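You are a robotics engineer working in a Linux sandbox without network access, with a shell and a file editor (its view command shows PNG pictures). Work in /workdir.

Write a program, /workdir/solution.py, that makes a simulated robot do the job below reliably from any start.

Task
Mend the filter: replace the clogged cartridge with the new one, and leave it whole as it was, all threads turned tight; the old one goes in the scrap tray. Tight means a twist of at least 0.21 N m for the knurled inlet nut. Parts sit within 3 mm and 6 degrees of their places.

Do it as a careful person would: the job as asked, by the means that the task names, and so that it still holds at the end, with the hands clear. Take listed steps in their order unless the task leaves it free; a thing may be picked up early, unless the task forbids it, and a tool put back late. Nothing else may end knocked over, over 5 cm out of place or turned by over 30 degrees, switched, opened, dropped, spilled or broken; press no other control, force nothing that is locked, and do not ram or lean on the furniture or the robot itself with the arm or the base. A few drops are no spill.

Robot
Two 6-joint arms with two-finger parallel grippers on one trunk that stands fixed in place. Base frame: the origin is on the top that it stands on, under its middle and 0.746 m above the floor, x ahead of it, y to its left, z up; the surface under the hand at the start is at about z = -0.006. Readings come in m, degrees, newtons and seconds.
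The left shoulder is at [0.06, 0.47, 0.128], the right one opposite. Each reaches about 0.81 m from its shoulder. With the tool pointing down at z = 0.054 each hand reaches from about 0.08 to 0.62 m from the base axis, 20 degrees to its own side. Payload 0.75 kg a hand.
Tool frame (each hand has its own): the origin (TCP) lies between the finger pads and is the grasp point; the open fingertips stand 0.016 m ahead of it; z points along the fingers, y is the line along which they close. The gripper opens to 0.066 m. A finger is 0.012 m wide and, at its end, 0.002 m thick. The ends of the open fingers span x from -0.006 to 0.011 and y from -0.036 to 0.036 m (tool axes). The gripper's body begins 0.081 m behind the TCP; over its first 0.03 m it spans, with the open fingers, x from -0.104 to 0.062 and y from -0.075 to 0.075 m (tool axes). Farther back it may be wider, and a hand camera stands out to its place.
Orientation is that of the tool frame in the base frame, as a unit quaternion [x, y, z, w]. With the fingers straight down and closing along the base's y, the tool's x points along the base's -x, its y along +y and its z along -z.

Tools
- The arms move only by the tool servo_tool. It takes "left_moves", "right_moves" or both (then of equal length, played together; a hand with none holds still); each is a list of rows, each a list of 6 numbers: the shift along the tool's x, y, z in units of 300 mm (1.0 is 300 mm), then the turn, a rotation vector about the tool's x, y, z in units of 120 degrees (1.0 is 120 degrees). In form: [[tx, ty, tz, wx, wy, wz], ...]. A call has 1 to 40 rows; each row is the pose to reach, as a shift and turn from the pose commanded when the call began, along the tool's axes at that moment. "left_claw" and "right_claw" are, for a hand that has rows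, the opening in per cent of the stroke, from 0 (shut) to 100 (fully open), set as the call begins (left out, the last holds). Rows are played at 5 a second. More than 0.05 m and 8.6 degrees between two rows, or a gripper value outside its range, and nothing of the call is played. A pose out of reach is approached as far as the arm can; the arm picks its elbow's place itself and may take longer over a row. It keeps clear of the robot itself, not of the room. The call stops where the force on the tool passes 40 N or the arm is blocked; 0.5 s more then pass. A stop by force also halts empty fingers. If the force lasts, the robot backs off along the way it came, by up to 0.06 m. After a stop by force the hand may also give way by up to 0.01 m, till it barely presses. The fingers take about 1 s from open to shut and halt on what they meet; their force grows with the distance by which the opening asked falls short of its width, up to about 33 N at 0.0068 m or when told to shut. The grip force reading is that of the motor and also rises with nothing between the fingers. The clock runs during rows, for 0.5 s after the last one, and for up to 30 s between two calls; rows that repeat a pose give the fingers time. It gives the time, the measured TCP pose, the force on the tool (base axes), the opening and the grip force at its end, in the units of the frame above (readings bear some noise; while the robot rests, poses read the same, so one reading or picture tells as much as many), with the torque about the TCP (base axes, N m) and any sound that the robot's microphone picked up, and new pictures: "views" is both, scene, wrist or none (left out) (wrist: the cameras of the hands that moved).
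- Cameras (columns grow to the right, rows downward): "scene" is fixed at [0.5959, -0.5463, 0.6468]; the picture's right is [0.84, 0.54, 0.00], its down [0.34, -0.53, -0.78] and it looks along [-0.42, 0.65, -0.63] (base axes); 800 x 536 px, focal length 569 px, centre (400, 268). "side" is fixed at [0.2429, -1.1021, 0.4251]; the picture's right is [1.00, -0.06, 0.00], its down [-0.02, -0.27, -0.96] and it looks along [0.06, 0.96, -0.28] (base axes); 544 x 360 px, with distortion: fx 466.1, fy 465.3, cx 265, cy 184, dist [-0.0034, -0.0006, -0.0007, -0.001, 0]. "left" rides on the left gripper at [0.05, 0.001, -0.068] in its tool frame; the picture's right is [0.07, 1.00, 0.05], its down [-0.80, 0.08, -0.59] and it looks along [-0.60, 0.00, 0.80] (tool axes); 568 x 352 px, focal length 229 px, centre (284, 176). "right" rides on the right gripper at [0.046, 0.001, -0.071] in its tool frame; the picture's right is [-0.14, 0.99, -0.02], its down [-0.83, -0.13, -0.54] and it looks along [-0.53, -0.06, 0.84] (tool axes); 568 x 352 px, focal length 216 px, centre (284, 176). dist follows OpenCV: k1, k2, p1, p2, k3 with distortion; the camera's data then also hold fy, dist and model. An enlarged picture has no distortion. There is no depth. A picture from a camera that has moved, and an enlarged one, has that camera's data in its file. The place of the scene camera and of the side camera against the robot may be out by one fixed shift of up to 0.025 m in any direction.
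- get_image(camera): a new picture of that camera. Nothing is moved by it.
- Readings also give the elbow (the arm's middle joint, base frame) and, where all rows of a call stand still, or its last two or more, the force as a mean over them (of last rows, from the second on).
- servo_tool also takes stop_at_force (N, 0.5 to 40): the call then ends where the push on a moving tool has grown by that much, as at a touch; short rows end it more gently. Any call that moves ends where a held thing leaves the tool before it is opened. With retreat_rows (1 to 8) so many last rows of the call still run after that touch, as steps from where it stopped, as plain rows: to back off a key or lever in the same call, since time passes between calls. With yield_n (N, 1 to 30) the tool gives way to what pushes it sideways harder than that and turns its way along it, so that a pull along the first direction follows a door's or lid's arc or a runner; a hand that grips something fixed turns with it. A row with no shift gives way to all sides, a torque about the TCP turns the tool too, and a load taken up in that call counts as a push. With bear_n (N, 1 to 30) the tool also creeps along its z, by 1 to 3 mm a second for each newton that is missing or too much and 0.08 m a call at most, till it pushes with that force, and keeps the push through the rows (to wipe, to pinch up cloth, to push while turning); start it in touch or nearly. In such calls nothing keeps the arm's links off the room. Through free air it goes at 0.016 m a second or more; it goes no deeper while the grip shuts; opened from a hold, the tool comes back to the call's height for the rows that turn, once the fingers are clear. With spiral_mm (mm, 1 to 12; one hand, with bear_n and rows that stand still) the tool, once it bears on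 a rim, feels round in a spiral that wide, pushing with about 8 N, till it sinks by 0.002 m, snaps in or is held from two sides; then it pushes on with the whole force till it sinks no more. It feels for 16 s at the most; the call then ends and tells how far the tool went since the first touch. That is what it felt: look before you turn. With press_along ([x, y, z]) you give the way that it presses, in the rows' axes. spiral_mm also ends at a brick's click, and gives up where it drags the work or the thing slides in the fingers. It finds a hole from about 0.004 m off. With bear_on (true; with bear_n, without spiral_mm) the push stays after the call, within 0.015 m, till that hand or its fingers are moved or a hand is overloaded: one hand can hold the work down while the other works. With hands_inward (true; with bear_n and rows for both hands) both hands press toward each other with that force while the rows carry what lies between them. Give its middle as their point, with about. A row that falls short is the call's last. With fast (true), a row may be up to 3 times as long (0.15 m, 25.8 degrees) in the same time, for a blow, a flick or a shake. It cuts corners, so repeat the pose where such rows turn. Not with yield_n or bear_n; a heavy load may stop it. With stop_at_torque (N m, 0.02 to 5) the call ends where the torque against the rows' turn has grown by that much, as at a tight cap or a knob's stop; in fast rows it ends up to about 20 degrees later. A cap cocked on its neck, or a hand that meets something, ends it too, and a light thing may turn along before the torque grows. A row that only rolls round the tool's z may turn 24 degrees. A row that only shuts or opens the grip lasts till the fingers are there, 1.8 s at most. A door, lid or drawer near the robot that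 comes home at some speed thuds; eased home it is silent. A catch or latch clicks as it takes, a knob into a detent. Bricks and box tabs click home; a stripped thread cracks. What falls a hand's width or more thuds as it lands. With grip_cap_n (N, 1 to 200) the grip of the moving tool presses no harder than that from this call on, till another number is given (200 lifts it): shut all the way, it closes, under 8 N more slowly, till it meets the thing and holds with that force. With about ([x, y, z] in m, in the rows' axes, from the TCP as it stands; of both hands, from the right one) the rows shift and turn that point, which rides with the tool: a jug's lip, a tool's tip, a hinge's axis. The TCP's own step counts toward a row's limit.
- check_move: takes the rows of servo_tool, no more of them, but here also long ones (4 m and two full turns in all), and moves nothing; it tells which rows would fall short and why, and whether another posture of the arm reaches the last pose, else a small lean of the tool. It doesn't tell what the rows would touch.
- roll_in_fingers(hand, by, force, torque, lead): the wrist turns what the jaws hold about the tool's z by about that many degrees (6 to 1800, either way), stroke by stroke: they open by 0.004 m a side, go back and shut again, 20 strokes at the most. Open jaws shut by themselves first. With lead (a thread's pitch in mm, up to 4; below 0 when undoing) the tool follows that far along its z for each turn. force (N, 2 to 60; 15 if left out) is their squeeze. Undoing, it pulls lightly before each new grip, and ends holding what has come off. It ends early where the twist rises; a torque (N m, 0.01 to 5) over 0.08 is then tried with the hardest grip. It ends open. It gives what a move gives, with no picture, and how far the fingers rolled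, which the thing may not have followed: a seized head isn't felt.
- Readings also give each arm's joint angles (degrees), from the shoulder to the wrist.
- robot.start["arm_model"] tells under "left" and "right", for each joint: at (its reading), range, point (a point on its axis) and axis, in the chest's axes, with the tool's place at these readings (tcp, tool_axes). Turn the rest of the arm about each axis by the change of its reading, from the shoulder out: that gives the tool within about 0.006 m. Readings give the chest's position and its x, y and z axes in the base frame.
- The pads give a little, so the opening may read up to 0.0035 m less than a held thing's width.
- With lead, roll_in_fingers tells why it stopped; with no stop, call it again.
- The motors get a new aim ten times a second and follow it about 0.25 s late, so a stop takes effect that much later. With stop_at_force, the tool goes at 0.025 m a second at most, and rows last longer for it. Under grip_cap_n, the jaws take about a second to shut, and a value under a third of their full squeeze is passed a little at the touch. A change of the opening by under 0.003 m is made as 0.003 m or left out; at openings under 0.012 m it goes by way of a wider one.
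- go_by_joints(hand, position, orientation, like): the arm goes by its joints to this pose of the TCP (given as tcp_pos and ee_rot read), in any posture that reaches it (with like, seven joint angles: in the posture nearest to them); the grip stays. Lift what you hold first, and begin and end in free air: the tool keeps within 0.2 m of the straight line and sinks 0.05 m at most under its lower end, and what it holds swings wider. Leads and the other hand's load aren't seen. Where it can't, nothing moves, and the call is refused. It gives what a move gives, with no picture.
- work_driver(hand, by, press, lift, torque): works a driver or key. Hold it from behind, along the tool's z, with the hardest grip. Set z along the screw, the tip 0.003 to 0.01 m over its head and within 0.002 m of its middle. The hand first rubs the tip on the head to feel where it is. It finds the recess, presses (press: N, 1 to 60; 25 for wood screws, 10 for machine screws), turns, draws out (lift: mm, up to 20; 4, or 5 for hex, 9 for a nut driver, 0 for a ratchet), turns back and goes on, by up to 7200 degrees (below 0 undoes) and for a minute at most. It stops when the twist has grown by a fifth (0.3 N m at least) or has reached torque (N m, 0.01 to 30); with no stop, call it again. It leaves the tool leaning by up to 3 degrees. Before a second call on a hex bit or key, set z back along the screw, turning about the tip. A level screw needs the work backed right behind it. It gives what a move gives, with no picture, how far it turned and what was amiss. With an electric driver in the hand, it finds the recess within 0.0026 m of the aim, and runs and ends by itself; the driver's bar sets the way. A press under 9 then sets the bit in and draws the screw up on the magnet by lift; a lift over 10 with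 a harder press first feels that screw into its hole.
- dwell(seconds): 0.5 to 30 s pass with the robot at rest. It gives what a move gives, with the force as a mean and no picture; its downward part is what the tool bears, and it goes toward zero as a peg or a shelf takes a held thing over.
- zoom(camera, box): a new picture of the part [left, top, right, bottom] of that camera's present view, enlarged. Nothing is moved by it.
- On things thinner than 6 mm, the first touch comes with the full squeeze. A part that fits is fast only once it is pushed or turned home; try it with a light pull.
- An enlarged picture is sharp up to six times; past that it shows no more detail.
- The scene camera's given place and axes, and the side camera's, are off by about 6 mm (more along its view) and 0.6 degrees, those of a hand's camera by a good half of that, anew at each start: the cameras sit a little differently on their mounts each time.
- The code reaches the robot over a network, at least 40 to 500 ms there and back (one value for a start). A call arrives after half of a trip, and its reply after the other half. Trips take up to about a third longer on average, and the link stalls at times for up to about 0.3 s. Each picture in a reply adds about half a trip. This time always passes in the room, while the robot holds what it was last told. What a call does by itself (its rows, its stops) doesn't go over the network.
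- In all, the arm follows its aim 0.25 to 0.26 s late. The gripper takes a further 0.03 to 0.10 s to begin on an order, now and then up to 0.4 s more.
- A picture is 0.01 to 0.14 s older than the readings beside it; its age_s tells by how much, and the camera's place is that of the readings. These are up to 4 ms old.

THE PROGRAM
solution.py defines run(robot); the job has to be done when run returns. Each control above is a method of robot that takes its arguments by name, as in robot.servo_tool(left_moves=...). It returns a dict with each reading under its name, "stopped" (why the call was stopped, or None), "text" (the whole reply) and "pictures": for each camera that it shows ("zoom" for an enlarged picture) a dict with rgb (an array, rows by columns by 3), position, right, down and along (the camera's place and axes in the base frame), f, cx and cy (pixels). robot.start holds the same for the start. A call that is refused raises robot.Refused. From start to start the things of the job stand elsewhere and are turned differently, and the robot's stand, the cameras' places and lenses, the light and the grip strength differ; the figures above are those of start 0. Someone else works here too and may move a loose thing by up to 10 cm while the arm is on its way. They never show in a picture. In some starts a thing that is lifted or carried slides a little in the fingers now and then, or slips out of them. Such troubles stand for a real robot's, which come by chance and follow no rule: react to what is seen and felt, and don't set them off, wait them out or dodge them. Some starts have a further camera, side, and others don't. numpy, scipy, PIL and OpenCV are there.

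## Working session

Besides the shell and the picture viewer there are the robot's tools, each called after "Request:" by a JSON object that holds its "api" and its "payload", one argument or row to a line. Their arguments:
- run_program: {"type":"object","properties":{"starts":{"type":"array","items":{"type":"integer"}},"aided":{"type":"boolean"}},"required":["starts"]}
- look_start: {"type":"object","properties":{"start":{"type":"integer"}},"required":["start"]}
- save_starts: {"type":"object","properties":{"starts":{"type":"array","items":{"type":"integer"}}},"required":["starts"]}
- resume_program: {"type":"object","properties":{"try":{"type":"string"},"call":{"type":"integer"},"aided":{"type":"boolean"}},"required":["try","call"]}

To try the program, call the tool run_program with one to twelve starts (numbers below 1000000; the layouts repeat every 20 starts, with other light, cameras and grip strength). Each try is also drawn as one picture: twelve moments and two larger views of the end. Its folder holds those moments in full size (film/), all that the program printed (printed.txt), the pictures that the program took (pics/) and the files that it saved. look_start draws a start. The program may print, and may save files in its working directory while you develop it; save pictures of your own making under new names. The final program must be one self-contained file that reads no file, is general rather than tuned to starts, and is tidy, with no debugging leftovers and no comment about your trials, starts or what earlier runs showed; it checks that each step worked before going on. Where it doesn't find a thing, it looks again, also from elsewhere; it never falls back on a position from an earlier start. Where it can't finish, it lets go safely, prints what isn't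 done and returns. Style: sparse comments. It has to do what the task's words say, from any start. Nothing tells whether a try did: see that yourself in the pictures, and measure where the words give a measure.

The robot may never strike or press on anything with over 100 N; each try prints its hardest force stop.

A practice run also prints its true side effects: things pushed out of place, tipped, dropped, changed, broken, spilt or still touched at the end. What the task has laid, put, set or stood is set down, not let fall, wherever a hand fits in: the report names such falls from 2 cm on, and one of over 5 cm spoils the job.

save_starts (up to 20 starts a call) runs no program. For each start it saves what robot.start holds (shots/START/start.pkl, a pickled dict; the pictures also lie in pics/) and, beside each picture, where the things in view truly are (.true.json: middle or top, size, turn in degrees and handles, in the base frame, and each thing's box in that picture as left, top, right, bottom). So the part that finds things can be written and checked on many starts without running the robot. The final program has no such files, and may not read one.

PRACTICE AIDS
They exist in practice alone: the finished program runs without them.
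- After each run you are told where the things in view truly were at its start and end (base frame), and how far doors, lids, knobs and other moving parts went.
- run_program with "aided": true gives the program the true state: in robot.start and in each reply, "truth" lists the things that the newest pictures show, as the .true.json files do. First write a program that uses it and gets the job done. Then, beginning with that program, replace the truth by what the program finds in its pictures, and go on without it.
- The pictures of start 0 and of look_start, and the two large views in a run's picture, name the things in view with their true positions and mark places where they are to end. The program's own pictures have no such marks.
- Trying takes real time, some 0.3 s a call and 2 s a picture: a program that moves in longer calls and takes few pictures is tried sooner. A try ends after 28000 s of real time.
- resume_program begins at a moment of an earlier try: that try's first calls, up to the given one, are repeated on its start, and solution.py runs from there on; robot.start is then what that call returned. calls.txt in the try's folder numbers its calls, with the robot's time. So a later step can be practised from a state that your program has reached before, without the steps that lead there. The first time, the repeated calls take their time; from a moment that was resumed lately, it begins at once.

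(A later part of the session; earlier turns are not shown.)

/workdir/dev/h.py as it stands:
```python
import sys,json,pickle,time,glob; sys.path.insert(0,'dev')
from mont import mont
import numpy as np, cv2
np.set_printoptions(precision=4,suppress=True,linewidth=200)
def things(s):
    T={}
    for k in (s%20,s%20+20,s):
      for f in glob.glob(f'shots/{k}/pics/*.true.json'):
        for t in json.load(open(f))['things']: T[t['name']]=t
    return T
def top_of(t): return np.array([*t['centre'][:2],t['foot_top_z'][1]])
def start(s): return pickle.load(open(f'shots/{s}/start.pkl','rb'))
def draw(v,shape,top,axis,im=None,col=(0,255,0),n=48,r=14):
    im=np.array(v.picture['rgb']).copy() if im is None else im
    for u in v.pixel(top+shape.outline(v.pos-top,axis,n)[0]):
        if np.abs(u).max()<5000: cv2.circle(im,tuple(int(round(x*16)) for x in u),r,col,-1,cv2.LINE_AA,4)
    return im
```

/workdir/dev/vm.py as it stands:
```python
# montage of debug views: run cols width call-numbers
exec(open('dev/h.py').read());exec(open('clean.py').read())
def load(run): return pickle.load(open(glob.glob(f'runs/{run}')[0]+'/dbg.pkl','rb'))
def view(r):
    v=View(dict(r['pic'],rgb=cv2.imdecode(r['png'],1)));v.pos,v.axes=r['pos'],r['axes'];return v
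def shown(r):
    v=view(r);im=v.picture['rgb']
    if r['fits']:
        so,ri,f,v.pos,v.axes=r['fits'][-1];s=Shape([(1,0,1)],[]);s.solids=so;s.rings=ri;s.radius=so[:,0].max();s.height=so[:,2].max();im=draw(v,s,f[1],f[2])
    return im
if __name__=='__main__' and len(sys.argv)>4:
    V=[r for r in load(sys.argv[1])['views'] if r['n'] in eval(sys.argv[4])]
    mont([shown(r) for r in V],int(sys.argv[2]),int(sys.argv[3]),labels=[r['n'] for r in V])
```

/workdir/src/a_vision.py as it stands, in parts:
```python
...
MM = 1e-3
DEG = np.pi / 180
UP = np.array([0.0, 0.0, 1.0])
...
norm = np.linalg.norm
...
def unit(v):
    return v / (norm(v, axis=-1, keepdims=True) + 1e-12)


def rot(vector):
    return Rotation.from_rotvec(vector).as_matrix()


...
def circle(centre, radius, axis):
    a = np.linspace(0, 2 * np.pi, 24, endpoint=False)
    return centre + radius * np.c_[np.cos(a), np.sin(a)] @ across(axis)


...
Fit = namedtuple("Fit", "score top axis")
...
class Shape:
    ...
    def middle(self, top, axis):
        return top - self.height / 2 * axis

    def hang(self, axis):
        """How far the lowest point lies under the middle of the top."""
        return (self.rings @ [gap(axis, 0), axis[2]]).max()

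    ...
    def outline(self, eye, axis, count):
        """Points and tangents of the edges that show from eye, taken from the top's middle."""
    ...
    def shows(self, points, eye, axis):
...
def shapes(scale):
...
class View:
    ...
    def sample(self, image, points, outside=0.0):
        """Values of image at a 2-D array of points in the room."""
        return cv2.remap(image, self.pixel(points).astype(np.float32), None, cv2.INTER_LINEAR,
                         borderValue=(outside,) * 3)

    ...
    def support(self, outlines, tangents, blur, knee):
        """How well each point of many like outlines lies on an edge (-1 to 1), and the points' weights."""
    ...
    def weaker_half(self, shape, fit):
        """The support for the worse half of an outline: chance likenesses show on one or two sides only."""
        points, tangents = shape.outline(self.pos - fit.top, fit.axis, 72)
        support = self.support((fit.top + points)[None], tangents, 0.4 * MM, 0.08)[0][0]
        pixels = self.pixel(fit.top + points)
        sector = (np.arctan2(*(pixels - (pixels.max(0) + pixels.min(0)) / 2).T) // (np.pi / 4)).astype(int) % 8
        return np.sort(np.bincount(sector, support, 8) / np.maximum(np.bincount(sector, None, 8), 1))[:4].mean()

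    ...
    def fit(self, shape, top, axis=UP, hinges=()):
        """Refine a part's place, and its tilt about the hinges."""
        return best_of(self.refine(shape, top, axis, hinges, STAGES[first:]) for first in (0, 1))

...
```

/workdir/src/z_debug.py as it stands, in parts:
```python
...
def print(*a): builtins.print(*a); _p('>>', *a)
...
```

View /workdir/pics/a.png

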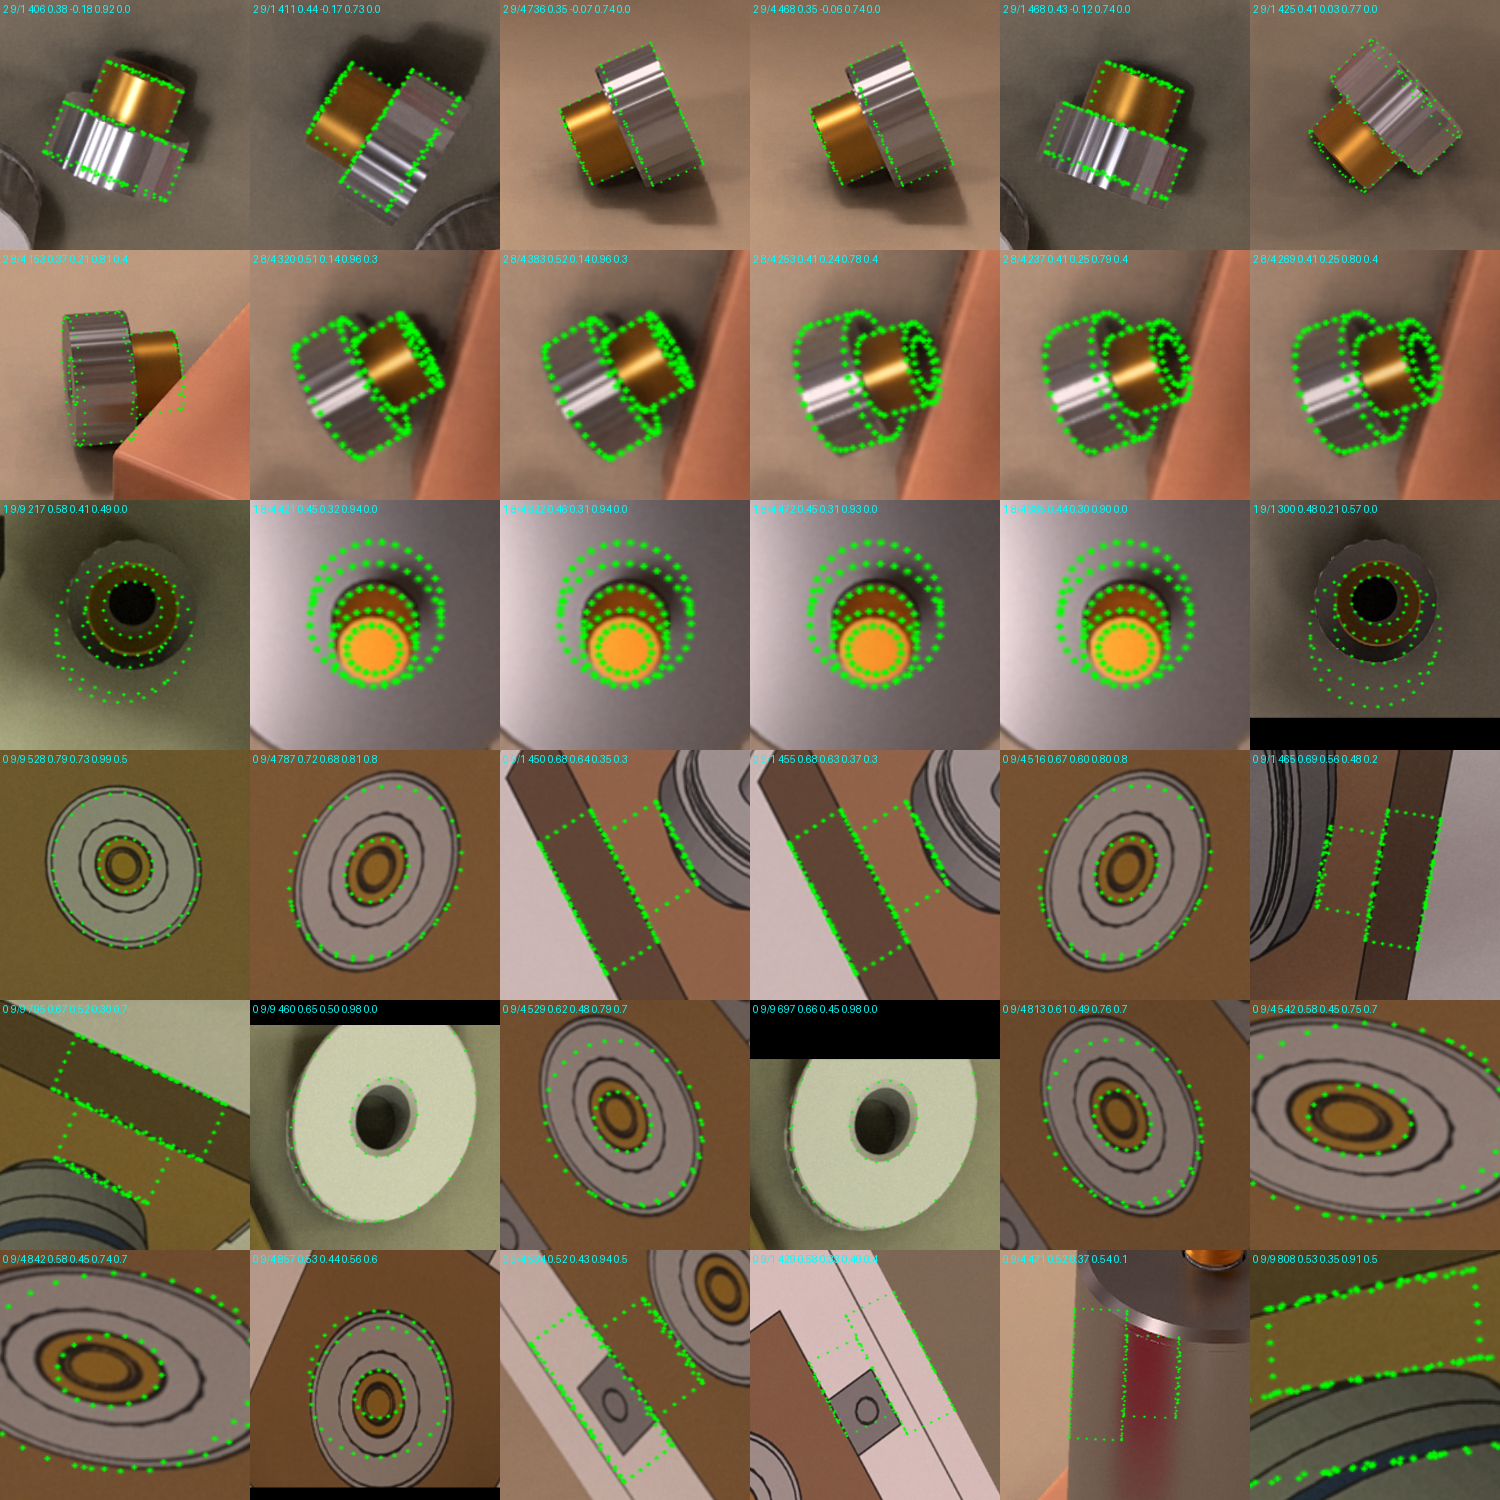

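```bash
cd /workdir && cat > dev/nr3.py <<'E'
exec(open('dev/vm.py').read().split("if __name__")[0])
np.set_printoptions(precision=2)
R=pickle.load(open('/tmp/nr.pkl','rb'));X=[];K=[]
for r in R:
    k=r['rec']['scale'];sh=shapes(k)['nut'];fit=Fit(*r['fit']);T=things(int(r['run'].split('start')[1]))
    ray=fit.top-r['pos'];st=(T['new cartridge']['foot_top_z'][0]+sh.hang(fit.axis)-fit.top[2])/ray[2];p=fit.top+st*ray
    L=T['leaflet'];n=rot((L['yaw']+90)*DEG*UP)[:,0];behind=(p-L['centre'])@n>-.07
    other=min(norm(np.cross(unit(sh.middle(fit.top,fit.axis)-r['pos']),T[n]['centre']-r['pos'])) for n in('new cartridge','filter shell'))<.022
    if r['real']!=2 and (abs(st)>.15 or behind or other): continue
    v=view(dict(r['rec'],pos=r['pos'],axes=r['axes']))
    pts,tan=sh.outline(v.pos-fit.top,fit.axis,72);s,w=v.support((fit.top+pts)[None],tan,.4*MM,.08)
    def yel(P): a,b,c=v.sample(v.log,P[None])[0].T;return np.clip(np.minimum(a-c-.46,b-c-.15)/.15,-1,1)
    g=[[],[]]
    for (rr,d),sg in zip(*sh.metals):
        ring=circle(-d*fit.axis,rr,fit.axis);g[sg<0]+=list(yel(fit.top+ring)[sh.shows(ring,v.pos-fit.top,fit.axis)])
    halo=np.mean(yel(circle(fit.top-.005*fit.axis,.018,ray))>0)
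    X.append([r['real'],fit.axis[2],fit.score,np.maximum(s[0],0)@w/w.sum(),v.weaker_half(sh,fit),np.mean(g[0] or [0]),np.mean(g[1]),halo]);K.append((r['run'],r['n'],r['cam']))
X=np.array(X)
for name,m in (('real tumbled',(X[:,0]==2)&(X[:,1]<=.97)),('fake',(X[:,0]==0)&(X[:,5]>=0)&(X[:,6]<0))):
    print(name,m.sum());print(np.percentile(X[m,2:],[0,5,50,95,100],axis=0).T)
for x,k in zip(X,K):
    if x[0]!=2 and x[5]>.3 and x[6]<-.3 and (x[7]<.1 or (x[2]>.4 and x[4]>.2)): print(k,x)
E
python3 dev/nr3.py
```

```text
real tumbled 79
[[ 0.35  0.4   0.48  0.59  0.62]
 [ 0.45  0.46  0.52  0.62  0.64]
 [-0.18 -0.06  0.3   0.54  0.56]
 [-1.   -0.73  0.77  1.    1.  ]
 [-1.   -1.   -0.92 -0.73 -0.68]
 [ 0.    0.    0.38  0.54  0.62]]
fake 127
[[ 0.3   0.31  0.37  0.5   0.59]
 [ 0.32  0.33  0.41  0.52  0.61]
 [-0.03  0.01  0.11  0.25  0.4 ]
 [ 0.    0.    0.8   1.    1.  ]
 [-1.   -1.   -0.83 -0.17 -0.  ]
 [ 0.    0.    0.25  0.79  1.  ]]
('018_start4', 322, 'left') [ 1.    1.    0.46  0.47  0.31  0.92 -1.    0.  ]
('018_start4', 329, 'scene') [ 0.   -0.04  0.33  0.37  0.04  0.32 -0.91  0.  ]
('018_start4', 385, 'left') [ 1.    1.    0.44  0.46  0.3   0.88 -1.    0.  ]
('018_start4', 421, 'left') [ 1.    1.    0.45  0.47  0.32  0.92 -1.    0.  ]
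('018_start4', 472, 'left') [ 1.    1.    0.45  0.47  0.31  0.92 -1.    0.  ]
('019_start1', 300, 'left') [ 1.    0.86  0.48  0.5   0.21  0.38 -1.    0.  ]
('019_start1', 666, 'left') [ 0.    1.    0.38  0.4   0.28  0.79 -1.    0.  ]
('019_start4', 469, 'scene') [ 0.   -0.05  0.3   0.33  0.05  0.33 -1.    0.  ]
('019_start4', 470, 'scene') [ 0.    0.36  0.34  0.36  0.01  0.68 -0.48  0.  ]
('019_start9', 217, 'left') [ 1.    0.92  0.58  0.59  0.41  0.34 -0.88  0.04]
('019_start9', 392, 'left') [ 0.    0.87  0.34  0.38  0.26  0.88 -1.    0.  ]
('019_start9', 402, 'left') [ 0.    0.88  0.36  0.39  0.25  0.99 -0.88  0.  ]
('019_start9', 416, 'left') [ 0.   -0.29  0.4   0.44  0.2   0.76 -1.    0.29]
('019_start9', 611, 'left') [ 0.    0.9   0.38  0.41  0.32  0.94 -1.    0.  ]
('019_start9', 642, 'left') [ 0.    0.89  0.35  0.38  0.21  0.76 -0.86  0.  ]
('019_start9', 655, 'left') [ 0.   -0.28  0.42  0.45  0.2   0.82 -0.99  0.29]
```

```bash
cd /workdir; ls; cat build.sh; wc -l src/*; cat src/a_vision.py
```

```text
build.sh
clean.py
dev
pics
runs
shots
solution.py
src
src_v1
src_v2
start0
cd /workdir; cat src/a_vision.py src/b_arm.py src/c_job.py > clean.py
if [ "$1" = clean ]; then cp clean.py solution.py; else cat clean.py src/z_debug.py $1 > solution.py; fi; python3 -c "import solution"
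  311 src/a_vision.py
  193 src/b_arm.py
  910 src/c_job.py
   84 src/z_debug.py
 1498 total
"""Replace the clogged cartridge of a shower filter and screw the filter shut again."""
import copy
from collections import namedtuple
from itertools import chain, islice, product

import cv2
import numpy as np
from scipy.optimize import least_squares
from scipy.spatial.transform import Rotation

MM = 1e-3
DEG = np.pi / 180
UP = np.array([0.0, 0.0, 1.0])
FLAT = np.array([1.0, 1.0, 0.0])
DOWN = np.diag([-1.0, 1.0, -1.0])
norm = np.linalg.norm


class Failure(Exception):
    """The job cannot go on."""


class Retry(Exception):
    """A step went amiss and may be tried again after another look."""


def unit(v):
    return v / (norm(v, axis=-1, keepdims=True) + 1e-12)


def rot(vector):
    return Rotation.from_rotvec(vector).as_matrix()


def rotvec(matrix):
    return Rotation.from_matrix(matrix).as_rotvec()


def across(v):
    """Two unit vectors square to v and to each other."""
    a = unit(np.cross(v, np.eye(3)[np.argmin(np.abs(v))]))
    return np.array([a, np.cross(unit(v), a)])


def gap(a, b):
    return norm((np.asarray(a) - b)[..., :2], axis=-1)


def square(half, step):
    g = np.arange(-round(half / step), round(half / step) + 1) * step
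    return np.stack(np.meshgrid(g, g, [0.0]), -1)[:, :, 0]


def circle(centre, radius, axis):
    a = np.linspace(0, 2 * np.pi, 24, endpoint=False)
    return centre + radius * np.c_[np.cos(a), np.sin(a)] @ across(axis)


def angle(a, b):
    return np.arctan2(norm(np.cross(a, b)), a @ b)


def turn_onto(a, b):
    """The shortest rotation vector that takes direction a to b."""
    return unit(np.cross(a, b) + 1e-9 * across(a)[0]) * angle(a, b)


def excess(value, limit, scale):
    return (np.maximum(value - limit, 0) / scale) ** 2


def cheapest(options):
    """Of (cost, choice) pairs, the choice that costs least."""
    return min(options, key=lambda option: option[0], default=(0, None))[1]


def inset(mask):
    """How many cells deep each cell lies within a mask."""
    return cv2.distanceTransform(np.uint8(mask), cv2.DIST_L2, 5)


# ---------------------------------------------------------------- seeing

Fit = namedtuple("Fit", "score top axis")
STAGES = ((0.04, 0.08), (0.02, 0.12), (0.009, 0.25))  # blur per radius, knee


def best_of(fits):
    return max(fits, key=lambda fit: fit.score)


class Shape:
    """A turned part in mm below the middle of its top: solids (r, from, to), marks and metals (r, depth)."""

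    def __init__(self, solids, marks, scale=1.0, brass=(), steel=()):
        self.solids = np.array(solids, float) * MM * scale
        self.metals = np.array([*brass, *steel]) * MM * scale, [1] * len(brass) + [-1] * len(steel)
        ends = [(r, d) for r, *depths in solids for d in depths]
        self.rings = np.array(ends + marks, float) * MM * scale
        self.radius = self.solids[:, 0].max()
        self.height = self.solids[:, 2].max()

    def middle(self, top, axis):
        return top - self.height / 2 * axis

    def hang(self, axis):
        """How far the lowest point lies under the middle of the top."""
        return (self.rings @ [gap(axis, 0), axis[2]]).max()

    def rest(self, axis):
        """From the spot under the part's middle on which it rests to its top."""
        return self.height / 2 * axis * FLAT + self.hang(axis) * UP

    def outline(self, eye, axis, count):
        """Points and tangents of the edges that show from eye, taken from the top's middle."""
        frame = np.vstack([across(axis), axis])
        eye = frame @ eye
        facing = np.arctan2(eye[1], eye[0])
        points, tangents = [], []
        for r, depth in self.rings:
            a = np.linspace(0, 2 * np.pi, int(count * np.sqrt(r / self.radius)), endpoint=False)
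            points.append(np.c_[r * np.cos(a), r * np.sin(a), 0 * a - depth])
            tangents.append(np.c_[-np.sin(a), np.cos(a), 0 * a])
        for r, start, end in self.solids:
            if norm(eye[:2]) > 1.2 * r:
                seen = (end - start) * norm(unit(eye)[:2])
                z = np.linspace(start, end, int(count * seen / self.radius / 6) + 3)[1:-1]
                for a in facing + np.array([-1, 1]) * np.arccos(r / norm(eye[:2])):
                    points.append([r * np.cos(a), r * np.sin(a), 0] - z[:, None] * UP)
                    tangents.append(np.tile(UP, (len(z), 1)))
        points, tangents = np.vstack(points), np.vstack(tangents)
        shows = self.shows(points, eye, UP)
        return points[shows] @ frame, tangents[shows] @ frame

    def shows(self, points, eye, axis):
        sight = points + np.geomspace(0.5 * MM, 0.12, 28)[:, None, None] * unit(eye - points)
        depth = -sight @ axis
        off_axis = np.sqrt(np.abs((sight * sight).sum(-1) - depth ** 2))
        shows = np.ones(len(points), bool)
        for r, start, end in self.solids:
            inside = (depth > start + 1.1 * MM) & (depth < end - 1.1 * MM)
            shows &= ~(inside & (off_axis < r - 0.02 * MM)).any(0)
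        return shows


def shapes(scale):
    nut = [(9.85, 0.4, 13), (15.8, 13.3, 26)], [(6.2, 0), (5.8, 26)]
    return {
        "nut": Shape(*nut, scale, [(8, 0), (9.85, 3), (9.85, 8)], [(15.8, 16), (15.8, 23), (9, 26), (13, 26)]),
        "cartridge": Shape([(21.5, 0, 23)], [(6.3, 1), (6.3, 22)], scale),
        "shell": Shape([(27.5, 2, 81)], [(25.4, 0), (6, 0), (27.5, 69.2), (27.5, 73.2), (24.6, 81)], scale),
        "filter": Shape(nut[0] + [(27.5, 28, 107)], nut[1] + [(25.4, 26), (27.5, 96), (27.5, 100)], scale),
    }


class View:
    """A picture and the place that it was taken from."""

    def __init__(self, picture):
        self.picture = picture
        self.log = np.log(np.asarray(picture["rgb"], np.float32) + 12)
        self.f = picture["f"]
        self.centre = np.array([picture["cx"], picture["cy"]]) - 0.5
        self.pos = np.array(picture["position"], float)
        axes = np.stack([picture["right"], picture["down"], picture["along"]], 1)
        self.axes = Rotation.from_matrix(axes).as_matrix()
        self.fields = {}
        self.mask = np.float32(1)

    def pixel(self, points):
        local = (points - self.pos).astype(np.float32) @ self.axes.astype(np.float32)
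        return local[..., :2] * (self.f / np.maximum(local[..., 2:], MM)) + self.centre.astype(np.float32)

    def sample(self, image, points, outside=0.0):
        """Values of image at a 2-D array of points in the room."""
        return cv2.remap(image, self.pixel(points).astype(np.float32), None, cv2.INTER_LINEAR,
                         borderValue=(outside,) * 3)

    def edges(self, sigma, knee):
        """Edge directions as doubled angles, their strength saturating at the knee."""
        sigma = 1.3 ** round(np.log(max(sigma, 1.0)) / np.log(1.3))
        if (sigma, knee) not in self.fields:
            image = cv2.GaussianBlur(2 * self.log - self.log.mean(2, keepdims=True), (0, 0), sigma)
            gx, gy = (cv2.Sobel(image, cv2.CV_32F, i, 1 - i, scale=0.31 * sigma) for i in (1, 0))
            xx, xy, yy = (gx * gx).mean(2), (gx * gy).mean(2), (gy * gy).mean(2)
            size = np.sqrt(xx + yy)[..., None] + 1e-6
            self.fields[sigma, knee] = self.mask * np.dstack([yy - xx, -2 * xy]) / (size * (size + knee))
        return self.fields[sigma, knee]

    def support(self, outlines, tangents, blur, knee):
        """How well each point of many like outlines lies on an edge (-1 to 1), and the points' weights."""
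        mean = outlines.mean(0)
        strokes = self.pixel(mean + MM * tangents) - self.pixel(mean - MM * tangents)
        tx, ty = unit(strokes).T
        depth = max((mean.mean(0) - self.pos) @ self.axes[:, 2], 0.04)
        found = self.sample(self.edges(blur * self.f / depth, knee), outlines)
        return found[..., 0] * (tx * tx - ty * ty) + found[..., 1] * (2 * tx * ty), norm(strokes, axis=1) + 1e-6

    def match(self, outlines, tangents, blur, knee=0.08):
        support, weights = self.support(outlines, tangents, blur, knee)
        return support @ weights / weights.sum()

    def weaker_half(self, shape, fit):
        """The support for the worse half of an outline: chance likenesses show on one or two sides only."""
        points, tangents = shape.outline(self.pos - fit.top, fit.axis, 72)
        support = self.support((fit.top + points)[None], tangents, 0.4 * MM, 0.08)[0][0]
        pixels = self.pixel(fit.top + points)
        sector = (np.arctan2(*(pixels - (pixels.max(0) + pixels.min(0)) / 2).T) // (np.pi / 4)).astype(int) % 8
        return np.sort(np.bincount(sector, support, 8) / np.maximum(np.bincount(sector, None, 8), 1))[:4].mean()

    def since(self, earlier):
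        """This picture with only those edges that are new since an earlier one from the same place."""
        change = cv2.GaussianBlur(self.log - earlier.log, (0, 0), 1.5)
        changed = np.abs(change - np.median(change, (0, 1))).max(2) > 0.12
        view = copy.copy(self)
        view.fields, view.mask = {}, cv2.dilate(np.float32(changed), np.ones((9, 9)))[..., None]
        return view

    def scan(self, shape, tiles, axis=UP, count=1):
        """The best places for a part's top within level tiles 40 mm wide."""
        grid = square(20 * MM, 2 * MM).reshape(-1, 3)
        found = []
        for tile in tiles.reshape(-1, 3):
            if self.mask.ndim and not self.sample(self.mask, shape.middle(tile, axis) + grid[None]).any():
                continue
            points, tangents = shape.outline(self.pos - tile, axis, 28)
            scores = self.match((tile + grid)[:, None] + points, tangents, 1.2 * MM)
            found.append((scores.max(), tile + grid[scores.argmax()]))
        best = []
        for score, top in sorted(found, key=lambda f: -f[0]):
            if len(best) < count and all(gap(top, other) > shape.radius for _, other in best):
                best.append((score, top))
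        return best

    def refine(self, shape, top, axis, hinges, stages):
        random = np.random.default_rng(0)
        hinges = np.reshape(hinges, (-1, 3))
        for share, knee in stages:
            blur, ray = share * shape.radius, top - self.pos
            shifts = np.vstack([across(ray), 0.5 * ray / shape.radius])
            points, tangents = shape.outline(-ray, axis, 72)
            mean = np.zeros(3 + len(hinges))
            spread = np.eye(len(mean)) * (1.6 * blur) ** 2
            for _ in range(6):
                trial = random.multivariate_normal(mean, spread, 200)
                turns = rot(trial[:, 3:] @ hinges / shape.radius)
                outlines = (top + trial[:, :3] @ shifts)[:, None] + points @ turns.transpose(0, 2, 1)
                strayed = (trial[:, 2:] ** 2).sum(1) / (20 * blur) ** 2
                best = trial[np.argsort(strayed - self.match(outlines, tangents, blur, knee))[:24]]
                spread = (best - mean).T @ (best - mean) / len(best)
                mean = best.mean(0)
            top, axis = top + mean[:3] @ shifts, rot(mean[3:] @ hinges / shape.radius) @ axis
        points, tangents = shape.outline(self.pos - top, axis, 72)
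        return Fit(self.match((top + points)[None], tangents, 0.4 * MM)[0], top, axis)

    def fit(self, shape, top, axis=UP, hinges=()):
        """Refine a part's place, and its tilt about the hinges."""
        return best_of(self.refine(shape, top, axis, hinges, STAGES[first:]) for first in (0, 1))

    def locate(self, shape, near, within, axis=UP, hinges=()):
        tiles = near + square(within - 20 * MM, 40 * MM)
        starts = [top for _, top in self.scan(shape, tiles, axis, 2)]
        return best_of(self.fit(shape, top, axis, hinges) for top in starts + [near])

    def recognise(self, shape, foot, axes):
        """The pose of a part that rests about here; the first of the axes is the likeliest."""
        likely, *others = (Fit(*self.scan(shape, foot + shape.rest(axis), axis)[0], axis) for axis in axes)
        starts = [likely] + self.ranked(shape, others)[:8]
        return self.ranked(shape, [self.fit(shape, top, axis, across(axis)) for _, top, axis in starts])[0]

    def ranked(self, shape, fits):
        return sorted(fits, key=lambda fit: -fit.score - 0.3 * self.metals(shape, fit))

    def colours(self, centre, radius, axis=UP):
        """Log colours round a circle."""
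        return self.sample(self.log, circle(centre, radius, axis)[None], np.nan)[0]

    def metals(self, shape, fit):
        """How well brass and steel show where they should (-1 to 1)."""
        agreement = [0.0]
        for (r, depth), sign in zip(*shape.metals):
            ring = circle(-depth * fit.axis, r, fit.axis)
            red, _, blue = self.sample(self.log, fit.top + ring[None])[0].T
            yellow = np.clip((red - blue - 0.46) / 0.15, -1, 1)
            agreement += list(sign * yellow[shape.shows(ring, self.pos - fit.top, fit.axis)])
        return np.mean(agreement)

    def cartridge_colour(self, shape, top, axis):
        toward = unit(self.pos - top)
        if abs(toward @ axis) > 0.3:
            face = top if toward @ axis > 0 else top - shape.height * axis
            own = self.colours(face, 0.7 * shape.radius, axis)
        else:
            own = self.colours(top - shape.height / 2 * axis, 0.4 * shape.height, toward)
        red, green, blue = np.nanmedian(own, 0)
        if red - green < -0.25:
            return "mineral"
        if red - blue > 0.4:
            return "clogged"
        return "carbon" if green - np.percentile(self.log[::4, ::4, 1], 80) < -0.45 else "new"

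    def redness(self):
        return self.log[..., 0] - self.log[..., 1]

    def plain(self, grid, step):
        """Which points of a level grid lie in wide patches that look bare."""
        surface = self.sample(cv2.GaussianBlur(self.log, (0, 0), 1.2), grid)
        slope = np.hypot(*np.gradient(surface, axis=(0, 1))).max(2)
        lit = surface.mean(2) > np.percentile(self.log.mean(2), 70) - 0.6
        cores = inset((slope < 0.05) & lit) * step > 0.028
        return inset(~cores) * step < 0.028
```

```bash
cd /workdir; cat src/b_arm.py; cat src/z_debug.py; cat dev/ed.py; cat dev/f.sh
```

```text
class Camera:
    def __init__(self, robot, name, arm=None):
        self.robot, self.name, self.arm = robot, name, arm
        self.shift = np.zeros(3)
        self.whole = self.first = None

    def develop(self, picture):
        view = View(picture)
        view.camera = self
        view.pos = view.pos + self.shift
        if self.arm:
            tcp, axes = self.arm.pose(self.arm.read)
            view.joints, view.mount = self.arm.read, ((view.pos - tcp) @ axes, axes.T @ view.axes)
            self.arm.place_view(view)
        return view

    def look(self):
        self.whole = self.develop(self.robot.get_image(camera=self.name)["pictures"][self.name])
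        return self.whole

    def zoom(self, centre, radius):
        """An enlarged picture of a ball of the room."""
        frame = copy.copy(self.whole or self.look())
        if self.arm:
            frame.joints = self.arm.read
            self.arm.place_view(frame)
        rim = frame.pixel(circle(centre, radius, centre - frame.pos))
        size = np.array(frame.log.shape[1::-1])
        low = np.clip(rim.min(0), 0, size - 40)
        box = [int(v) for v in np.r_[low, np.clip(rim.max(0), low + 40, size)]]
        return self.develop(self.robot.zoom(camera=self.name, box=box)["pictures"]["zoom"])


# ---------------------------------------------------------------- moving

STROKE = 0.066
TIP = 0.016
# How far each joint's command must lie beyond its goal when it turns down, and up.
LAG = np.array([[-0.12, 0, -1.1, -0.12, -0.25, -0.2], [0.12, -0.1, -0.2, 0.12, 0.25, 0.2]]) * DEG
LAG_PER_REACH = np.array([[0, -3.5, 0, 0, 0, 0], [0] * 6]) * DEG
# Likely size of the errors in the six joint readings and in the hand camera's place and aim.
DOUBT = np.r_[0.01, 0.015, 0.015, 0.06, 0.06, 0.06, [3 * MM] * 3, [0.006] * 3]
FLANGE = rot([0, np.pi / 2, 0])


class Arm:
    """Joints: waist, shoulder, elbow, forearm roll, wrist pitch, tool roll; all zero when stretched ahead."""

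    def __init__(self, robot, side):
        self.robot, self.side = robot, side
        model = robot.start["arm_model"][side]
        points = np.array(model["point"] + [model["tcp"]])[[1, 3, 5, 7]]
        self.shoulder = points[0] + robot.start["chest position"]
        self.links = norm(np.diff(points, axis=0), axis=1)
        self.camera = Camera(robot, side, self)
        self.errors = np.zeros(12)
        self.calibrated = self.parked = False
        self.held = None
        self.rising = np.zeros(6, int)
        self.note(robot.start)
        self.rebase()

    def pose(self, q):
        q = np.asarray(q)
        upper = Rotation.from_euler("ZY", q[..., :2])
        fore = upper * Rotation.from_rotvec(q[..., 2:3] * [0, 1, 0])
        hand = fore * Rotation.from_euler("XYX", q[..., 3:])
        tcp = sum(link.apply([length, 0, 0]) for link, length in zip((upper, fore, hand), self.links))
        return self.shoulder + tcp, hand.as_matrix() @ FLANGE

    def wrist(self, tcp, axes):
        return tcp - self.links[2] * axes[..., 2] - self.shoulder

    def joints(self, tcp, axes):
        w, (upper, fore, _) = self.wrist(tcp, axes), self.links
        waist = np.arctan2(w[..., 1], w[..., 0])
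        elbow = np.arccos(np.clip(((w * w).sum(-1) - upper ** 2 - fore ** 2) / (2 * upper * fore), -1, 0.98))
        lift = np.arctan2(w[..., 2], gap(w, 0)) + np.arctan2(fore * np.sin(elbow), upper + fore * np.cos(elbow))
        forearm = Rotation.from_euler("ZY", np.stack([waist, elbow - lift], -1))
        rest = (forearm.inv() * Rotation.from_matrix(axes @ FLANGE.T)).as_euler("XYX")
        return np.concatenate([np.stack([waist, -lift, elbow], -1), rest], -1)

    def strain(self, tcp, axes):
        """Zero for a pose well within reach; over about 10 for one that cannot be taken."""
        q = self.joints(tcp, axes) / DEG
        return (excess(norm(self.wrist(tcp, axes), axis=-1), 0.578, 6 * MM) + excess(q[..., 2], 140, 3)
                + excess(abs(q[..., 3]), 80, 10) + excess(abs(q[..., 4] - 70), 45, 2)
                + excess(abs(q[..., 5]), 155, 4))

    def reading(self, name):
        return self.reply[f"{self.side}_{name}"]

    def note(self, reply):
        self.reply = reply
        self.read = self.joints(np.array(self.reading("tcp_pos")),
                                Rotation.from_quat(self.reading("ee_rot")).as_matrix())
        self.q = self.read + self.errors[:6]
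        self.tcp, self.axes = self.pose(self.q)
        self.width = self.reading("gripper_width")

    def aim(self, read):
        """The command that brings the joints to these readings, given the way each is turning."""
        reach = self.links[:2] @ np.cos(np.cumsum(read[1:3]))
        return self.pose(read + (self.lag + reach * LAG_PER_REACH)[self.rising, range(6)])

    def rebase(self):
        """After a stop the command lies wherever the tool got to."""
        self.lag = LAG.copy()
        self.command = self.aim(self.read)

    def place_view(self, view):
        tcp, axes = self.pose(view.joints + self.errors[:6])
        view.pos = tcp + axes @ (view.mount[0] + self.errors[6:9])
        view.axes = axes @ view.mount[1] @ rot(self.errors[9:])

    def send(self, poses, claw=None, **options):
        """Play commanded poses; tells whether they were cut short."""
        if claw is not None:
            options[f"{self.side}_claw"] = float(np.clip(100 * claw / STROKE, 0, 100))
        cut = False
        while poses and not cut:
            (origin, frame), batch, poses = self.command, poses[:40], poses[40:]
            rows = [np.r_[(p - origin) @ frame / 0.3, rotvec(frame.T @ a) / (120 * DEG)].tolist() for p, a in batch]
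            self.note(self.robot.servo_tool(**{f"{self.side}_moves": rows}, **options))
            self.command = batch[-1]
            cut = bool(self.reply["stopped"]) or "out of reach" in self.reply["text"]
        if cut:
            self.rebase()
        if self.held and ("left the tool" in self.reply["text"] or self.width < 0.012):
            part, self.held = self.held, None
            part.top, part.lost = self.tcp, True
            raise Retry(f"the {part} slipped out of the fingers")
        return cut

    def follow(self, path, free=True, **options):
        """Go through true joint angles, leading each joint by its lag, which free moves refine."""
        poses, turned = [self.command], self.q
        for q in path:
            moving = abs(q - turned) > 0.04 * DEG
            self.rising = np.where(moving, q > turned, self.rising)
            turned = np.where(moving, q, turned)
            (p0, a0), (p1, a1) = poses[-1], self.aim(q - self.errors[:6])
            turn = rotvec(a0.T @ a1)
            rows = int(max(norm(p1 - p0) / 0.048, norm(turn) / (8.3 * DEG))) + 1
            poses += [(p0 + t * (p1 - p0), a0 @ rot(t * turn)) for t in np.linspace(0, 1, rows + 1)[1:]]
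        cut = self.send(poses[1:] + poses[-1:], **options)
        if free and not cut:
            short = np.clip(path[-1] - self.q, -1.5 * DEG, 1.5 * DEG)
            self.lag += 0.35 * short
            self.lag[self.rising, range(6)] += 0.45 * short
        return cut

    def line(self, tcp, axes=None, step=0.02, **options):
        turn = np.zeros(3) if axes is None else rotvec(self.axes.T @ axes)
        rows = int(max(norm(tcp - self.tcp) / step, norm(turn) / (6 * DEG))) + 1
        t = np.linspace(0, 1, rows + 1)[1:, None]
        return self.follow(self.joints(self.tcp + t * (tcp - self.tcp), self.axes @ rot(t * turn)), **options)

    def feel(self, tcp, axes=None, force=7, share=1.0):
        """Go down to tcp by stages so short that the soft joints limit the push; tells if something was met."""
        stage = share * np.clip(0.045 * gap(tcp, self.shoulder) ** 2, 3 * MM, 10 * MM)
        for z in np.linspace(self.tcp[2], tcp[2], int(abs(tcp[2] - self.tcp[2]) / stage) + 2)[1:]:
            cut = self.line(tcp * FLAT + z * UP, axes, 4 * MM, free=False)
            short, push = self.tcp[2] - z, self.reading("contact_force")[2]
            if cut or (short > 2.5 * MM and push > force) or (short > 6 * MM and z == tcp[2]):
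                self.relax()
                return True
        return False

    def relax(self):
        """Stop pushing against whatever holds the tool."""
        self.send([self.aim(self.read)] * 2)

    def settle(self, tcp, axes, tolerance=0.6 * MM):
        """Come down onto a pose in free air by short steps, correcting as it goes."""
        for above in np.array([6, 4, 2.5, 1.2, 0, 0, 0]) * MM:
            self.line(tcp + above * UP, axes)
            if above < 5 * MM and gap(self.tcp, tcp) < tolerance:
                return

    def roll(self, turn, rise=0.0, step=20 * DEG, **options):
        """Turn about the tool's axis; positive is clockwise seen from above."""
        tcp, axes = self.command
        shares = np.linspace(0, 1, int(np.ceil(abs(turn) / step)) + 1)[1:]
        return self.send([(tcp + t * rise * UP, axes @ rot(t * turn * UP)) for t in shares], **options)

    def claw(self, opening):
        for _ in range(3):
            self.send([self.command] * 2, claw=opening)
            if abs(self.width - min(opening, STROKE)) < 3 * MM or (not opening and self.reading("grip_force") > 15):
                return


# ======== dev only
import pickle, traceback, time
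np.set_printoptions(precision=1, suppress=True, linewidth=220)
_D = dict(views=[], calls=[], n=0, truth={}, clock=0, depth=0)
import builtins
def _p(*a):
    with open('log.txt', 'a') as f: builtins.print(f"[{_D['n']:3d} {_D['clock']:5.0f}]" + ' ' * _D['depth'], *a, file=f)
def print(*a): builtins.print(*a); _p('>>', *a)
class _Robot:
    def __init__(s, r): s.r = r; s.start = r.start; s.Refused = r.Refused
    def __getattr__(s, k):
        def f(**a):
            r = getattr(s.r, k)(**a); _D['n'] += 1; _D['clock'] = r.get('clock', _D['clock'])
            if r.get('pictures'): _D['truth'] = {t['name']: t for t in r.get('truth', [])}
            if k == 'servo_tool':
                sd = 'left' if 'left_moves' in a else 'right'
                _D['calls'].append((_D['n'], sd, {x: y for x, y in a.items()}, {x: y for x, y in r.items() if x not in ('pictures', 'truth')}))
                ex = [l[:110] for l in r['text'].split('\n') if not l.startswith(('left', 'right', 'clock', 'chest', 'stops so')) and 'as much as was asked' not in l]
                if ex: _p('  !', ex)
            return r
        return f
def _wrap(cls, name, post=None, pre=None):
    o = getattr(cls, name)
    def f(s, *a, **k):
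        if pre: pre(s, *a, **k)
        _D['depth'] += 1
        try: r = o(s, *a, **k)
        finally: _D['depth'] -= 1
        if post: post(s, r, *a, **k)
        return r
    setattr(cls, name, f)
def _tr(part):
    for n, t in _D['truth'].items():
        if str(part) in n and 'centre' in t:
            return np.array([*t['centre'][:2], t['foot_top_z'][1]]), t['tilt']
    return None, None
def _dev(s, v, pic):
    v.rec = dict(n=_D['n'], cam=s.name, pic={k: x for k, x in pic.items() if k != 'rgb'}, png=cv2.imencode('.png', np.asarray(pic['rgb']))[1], pos=v.pos, axes=v.axes, truth=_D['truth'], fits=[], scale=_D['job'].scale,
                 tool=(s.arm.tcp, s.arm.axes) if s.arm else None, held=str(s.arm.held) if s.arm else None, joints=getattr(v, 'joints', None), mount=getattr(v, 'mount', None))
    _D['views'].append(v.rec)
_wrap(Camera, 'develop', _dev)
def _fit(v, r, shape, *a, **k): v.rec['fits'].append((shape.solids, shape.rings, tuple(r), v.pos, v.axes)); _D['fit'] = r
_wrap(View, 'fit', _fit)
def _loc(v, r, shape, near, *a, **k): _fit(v, r, shape); _p(f'locate {v.camera.name} r{shape.radius*1e3:.0f} score {r.score:.2f}', r.top * 1e3, 'd', (r.top - near) * 1e3, 'tilt', r.axis[:2] / DEG)
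_wrap(View, 'locate', _loc)
def _rec(v, r, shape, *a, **k):
    f = r; _fit(v, f, shape); _p(f'recognise {v.camera.name} {f.score:.2f} m {v.metals(shape, f):.2f}', shape.middle(f.top, f.axis) * 1e3, 'axis', f.axis)
_wrap(View, 'recognise', _rec)
def _conf(j, r, part, *a):
    t = [(t['centre'], t['tilt']) for n, t in _D['truth'].items() if str(part) in n and 'centre' in t]
    _p('confirmed' if r else 'not confirmed', *([j.shapes[part.kind].middle(part.top, part.axis) * 1e3, part.axis] if r else []), 'TRUE', t)
_wrap(Job, 'confirm', _conf)
_wrap(Job, 'right_way', lambda j, r, arm, p, v, f: _fit(v, r, j.shapes[p.kind]))
def _col(v, r, shape, top, axis):
    c = np.nanmedian(v.colours(top, .7 * shape.radius, axis), 0); _p(f'colour {r} rg {c[0]-c[1]:.2f} rb {c[0]-c[2]:.2f} lum {c[1]-np.percentile(v.log[::4, ::4, 1], 80):.2f}')
_wrap(View, 'cartridge_colour', _col)
def _sight(j, r, arm, part, *a, **k):
    t, tilt = _tr(part); _p('sight', part, r, part.top * 1e3, '' if t is None else f'TRUE err {(part.top - t) * 1e3} tilt {tilt}')
_wrap(Job, 'sight', _sight)
def _grip(j, r, arm):
    p = arm.held; t, tilt = _tr(p); _p('grip', p, f"{_D['fit'].score:.2f}", p.grip[0] * 1e3, p.grip[1][:2] / DEG, 'w', arm.width, 'top-foot', (r - j.foot) * 1e3, '' if t is None else f'TRUE err {(r - t) * 1e3} tilt {tilt}')
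_wrap(Job, 'check_grip', _grip)
_wrap(Arm, 'feel', lambda a, r, tcp, *x, **k: _p('feel', r, 'left', (a.tcp - tcp) * 1e3, 'F', a.reading('contact_force')))
_wrap(Arm, 'settle', lambda a, r, tcp, axes, *x, **k: _p('settle', (a.tcp - tcp) * 1e3, 'rot', rotvec(a.axes @ axes.T) / DEG, 'calls', _D['n'] - _D['n0']), lambda a, *x, **k: _D.update(n0=_D['n']))
_wrap(Arm, 'roll', lambda a, r, turn, *x, **k: a.width < .04 and _p(f'roll {turn/DEG:.0f}', r, (a.tcp - _D['job'].foot) * 1e3, f'q {a.q[5]/DEG:.1f} F', a.reading('contact_force'), 'Tz', a.reading('ft_torque')[2], 'w', a.width, a.reading('grip_force')))
_wrap(Job, 'solve', lambda j, r, arm, s, *a: len(s) > 7 and _p('solve', len(s), r[0] * 1e3, f'k {r[1]:.4f}', arm.errors[:6] / DEG, arm.errors[6:9] * 1e3, 'res', np.array([norm(np.cross(unit(x), (r[0] - v.pos) @ v.axes)) for v, x in s]) * 1e3))
_wrap(Job, 'measure_filter', lambda j, r, *a: _p('FILTER foot', j.foot * 1e3, f'k {j.scale:.4f} nut slack {(j.nut.top[2]-j.seat(j.nut)[2])*1e3:.1f}', [(n, t['centre'], t['foot_top_z']) for n, t in _D['truth'].items() if 'nut' in n or 'shell' in n]))
_wrap(Job, 'tray_in', lambda j, r, v: _p('tray_in', v.camera.name, None if r is None else r * 1e3, _D['truth'].get('scrap tray', {}).get('centre')))
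_wrap(Job, 'free_spot', lambda j, r, *a: _p('spot', r * 1e3, 'bare', inset(j.bare)[cell(r)] * 4, 'inland', j.inland[cell(r)].round(3)))
_wrap(Job, 'plan_grip', lambda j, r, arm, *a: _p('plan', arm.side, r[0] * 1e3, 'q', arm.joints(*r) / DEG, f'lean {angle(r[1][:, 2], -UP)/DEG:.0f}'))
_wrap(Job, 'survey', lambda j, r: (_p('shifts', [c.shift * 1e3 for c in j.fixed]), _D.update(bare=(j.bare.copy(), j.inland.copy()))))
for _n in ('step', 'search', 'confirm', 'recover', 'calibrate', 'unscrew', 'screw_on', 'thread_on', 'set_down', 'bin'):
    _wrap(Job, _n, None, lambda j, *a, _n=_n, **k: _p(_n.upper(), *[x.side if isinstance(x, Arm) else x * 1e3 if isinstance(x, np.ndarray) else str(x) for x in a]))
_wrap(Job, 'is_part', lambda j, r, p, v, f: _p('is_part', r, f'{f.score:.2f} half {v.weaker_half(j.shapes[p.kind], f):.2f} m {v.metals(j.shapes[p.kind], f):.2f} axis', f.axis))
_wrap(Job, '__init__', lambda j, *a: _D.update(job=j))
_run = run
def run(robot):
    t0 = time.process_time()
    try: _run(_Robot(robot))
    except Exception: print(traceback.format_exc())
    _p('cpu', round(time.process_time() - t0), 'pictures', len(_D['views']))
    pickle.dump({k: _D.get(k) for k in ('views', 'calls', 'bare')}, open('dbg.pkl', 'wb'))
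class Ed:
    def __init__(s,f): s.f='/workdir/src/'+f;s.t=open(s.f).read()
    def __enter__(s): return s
    def __exit__(s,e,*a):
        if not e: open(s.f,'w').write(s.t)
    def r(s,a,b):
        assert s.t.count(a)==1,(s.t.count(a),a);s.t=s.t.replace(a,b)
    def fn(s,name,new):
        import re
        m=list(re.finditer(rf'^( *)def {name}\(',s.t,re.M));assert len(m)==1,(name,len(m));m=m[0]
        n=re.compile(rf'^ {{0,{len(m[1])}}}\S',re.M).search(s.t,s.t.index('\n',m.end()))
        end=n.start() if n else len(s.t);old=s.t[m.start():end];tail=old[len(old.rstrip('\n')):]
        s.t=s.t[:m.start()]+(new.strip('\n')+tail if new else '')+s.t[end:]
f () 
{ 
    grep -vE 'locate|colour|is_part|roll |settle' runs/$1/log.txt | awk -v a=$2 -v b=$3 '{n=$0; sub(/^\[ */,"",n); n=n+0; if(n>=a&&n<=b) print}' | cut -c1-170
}
```

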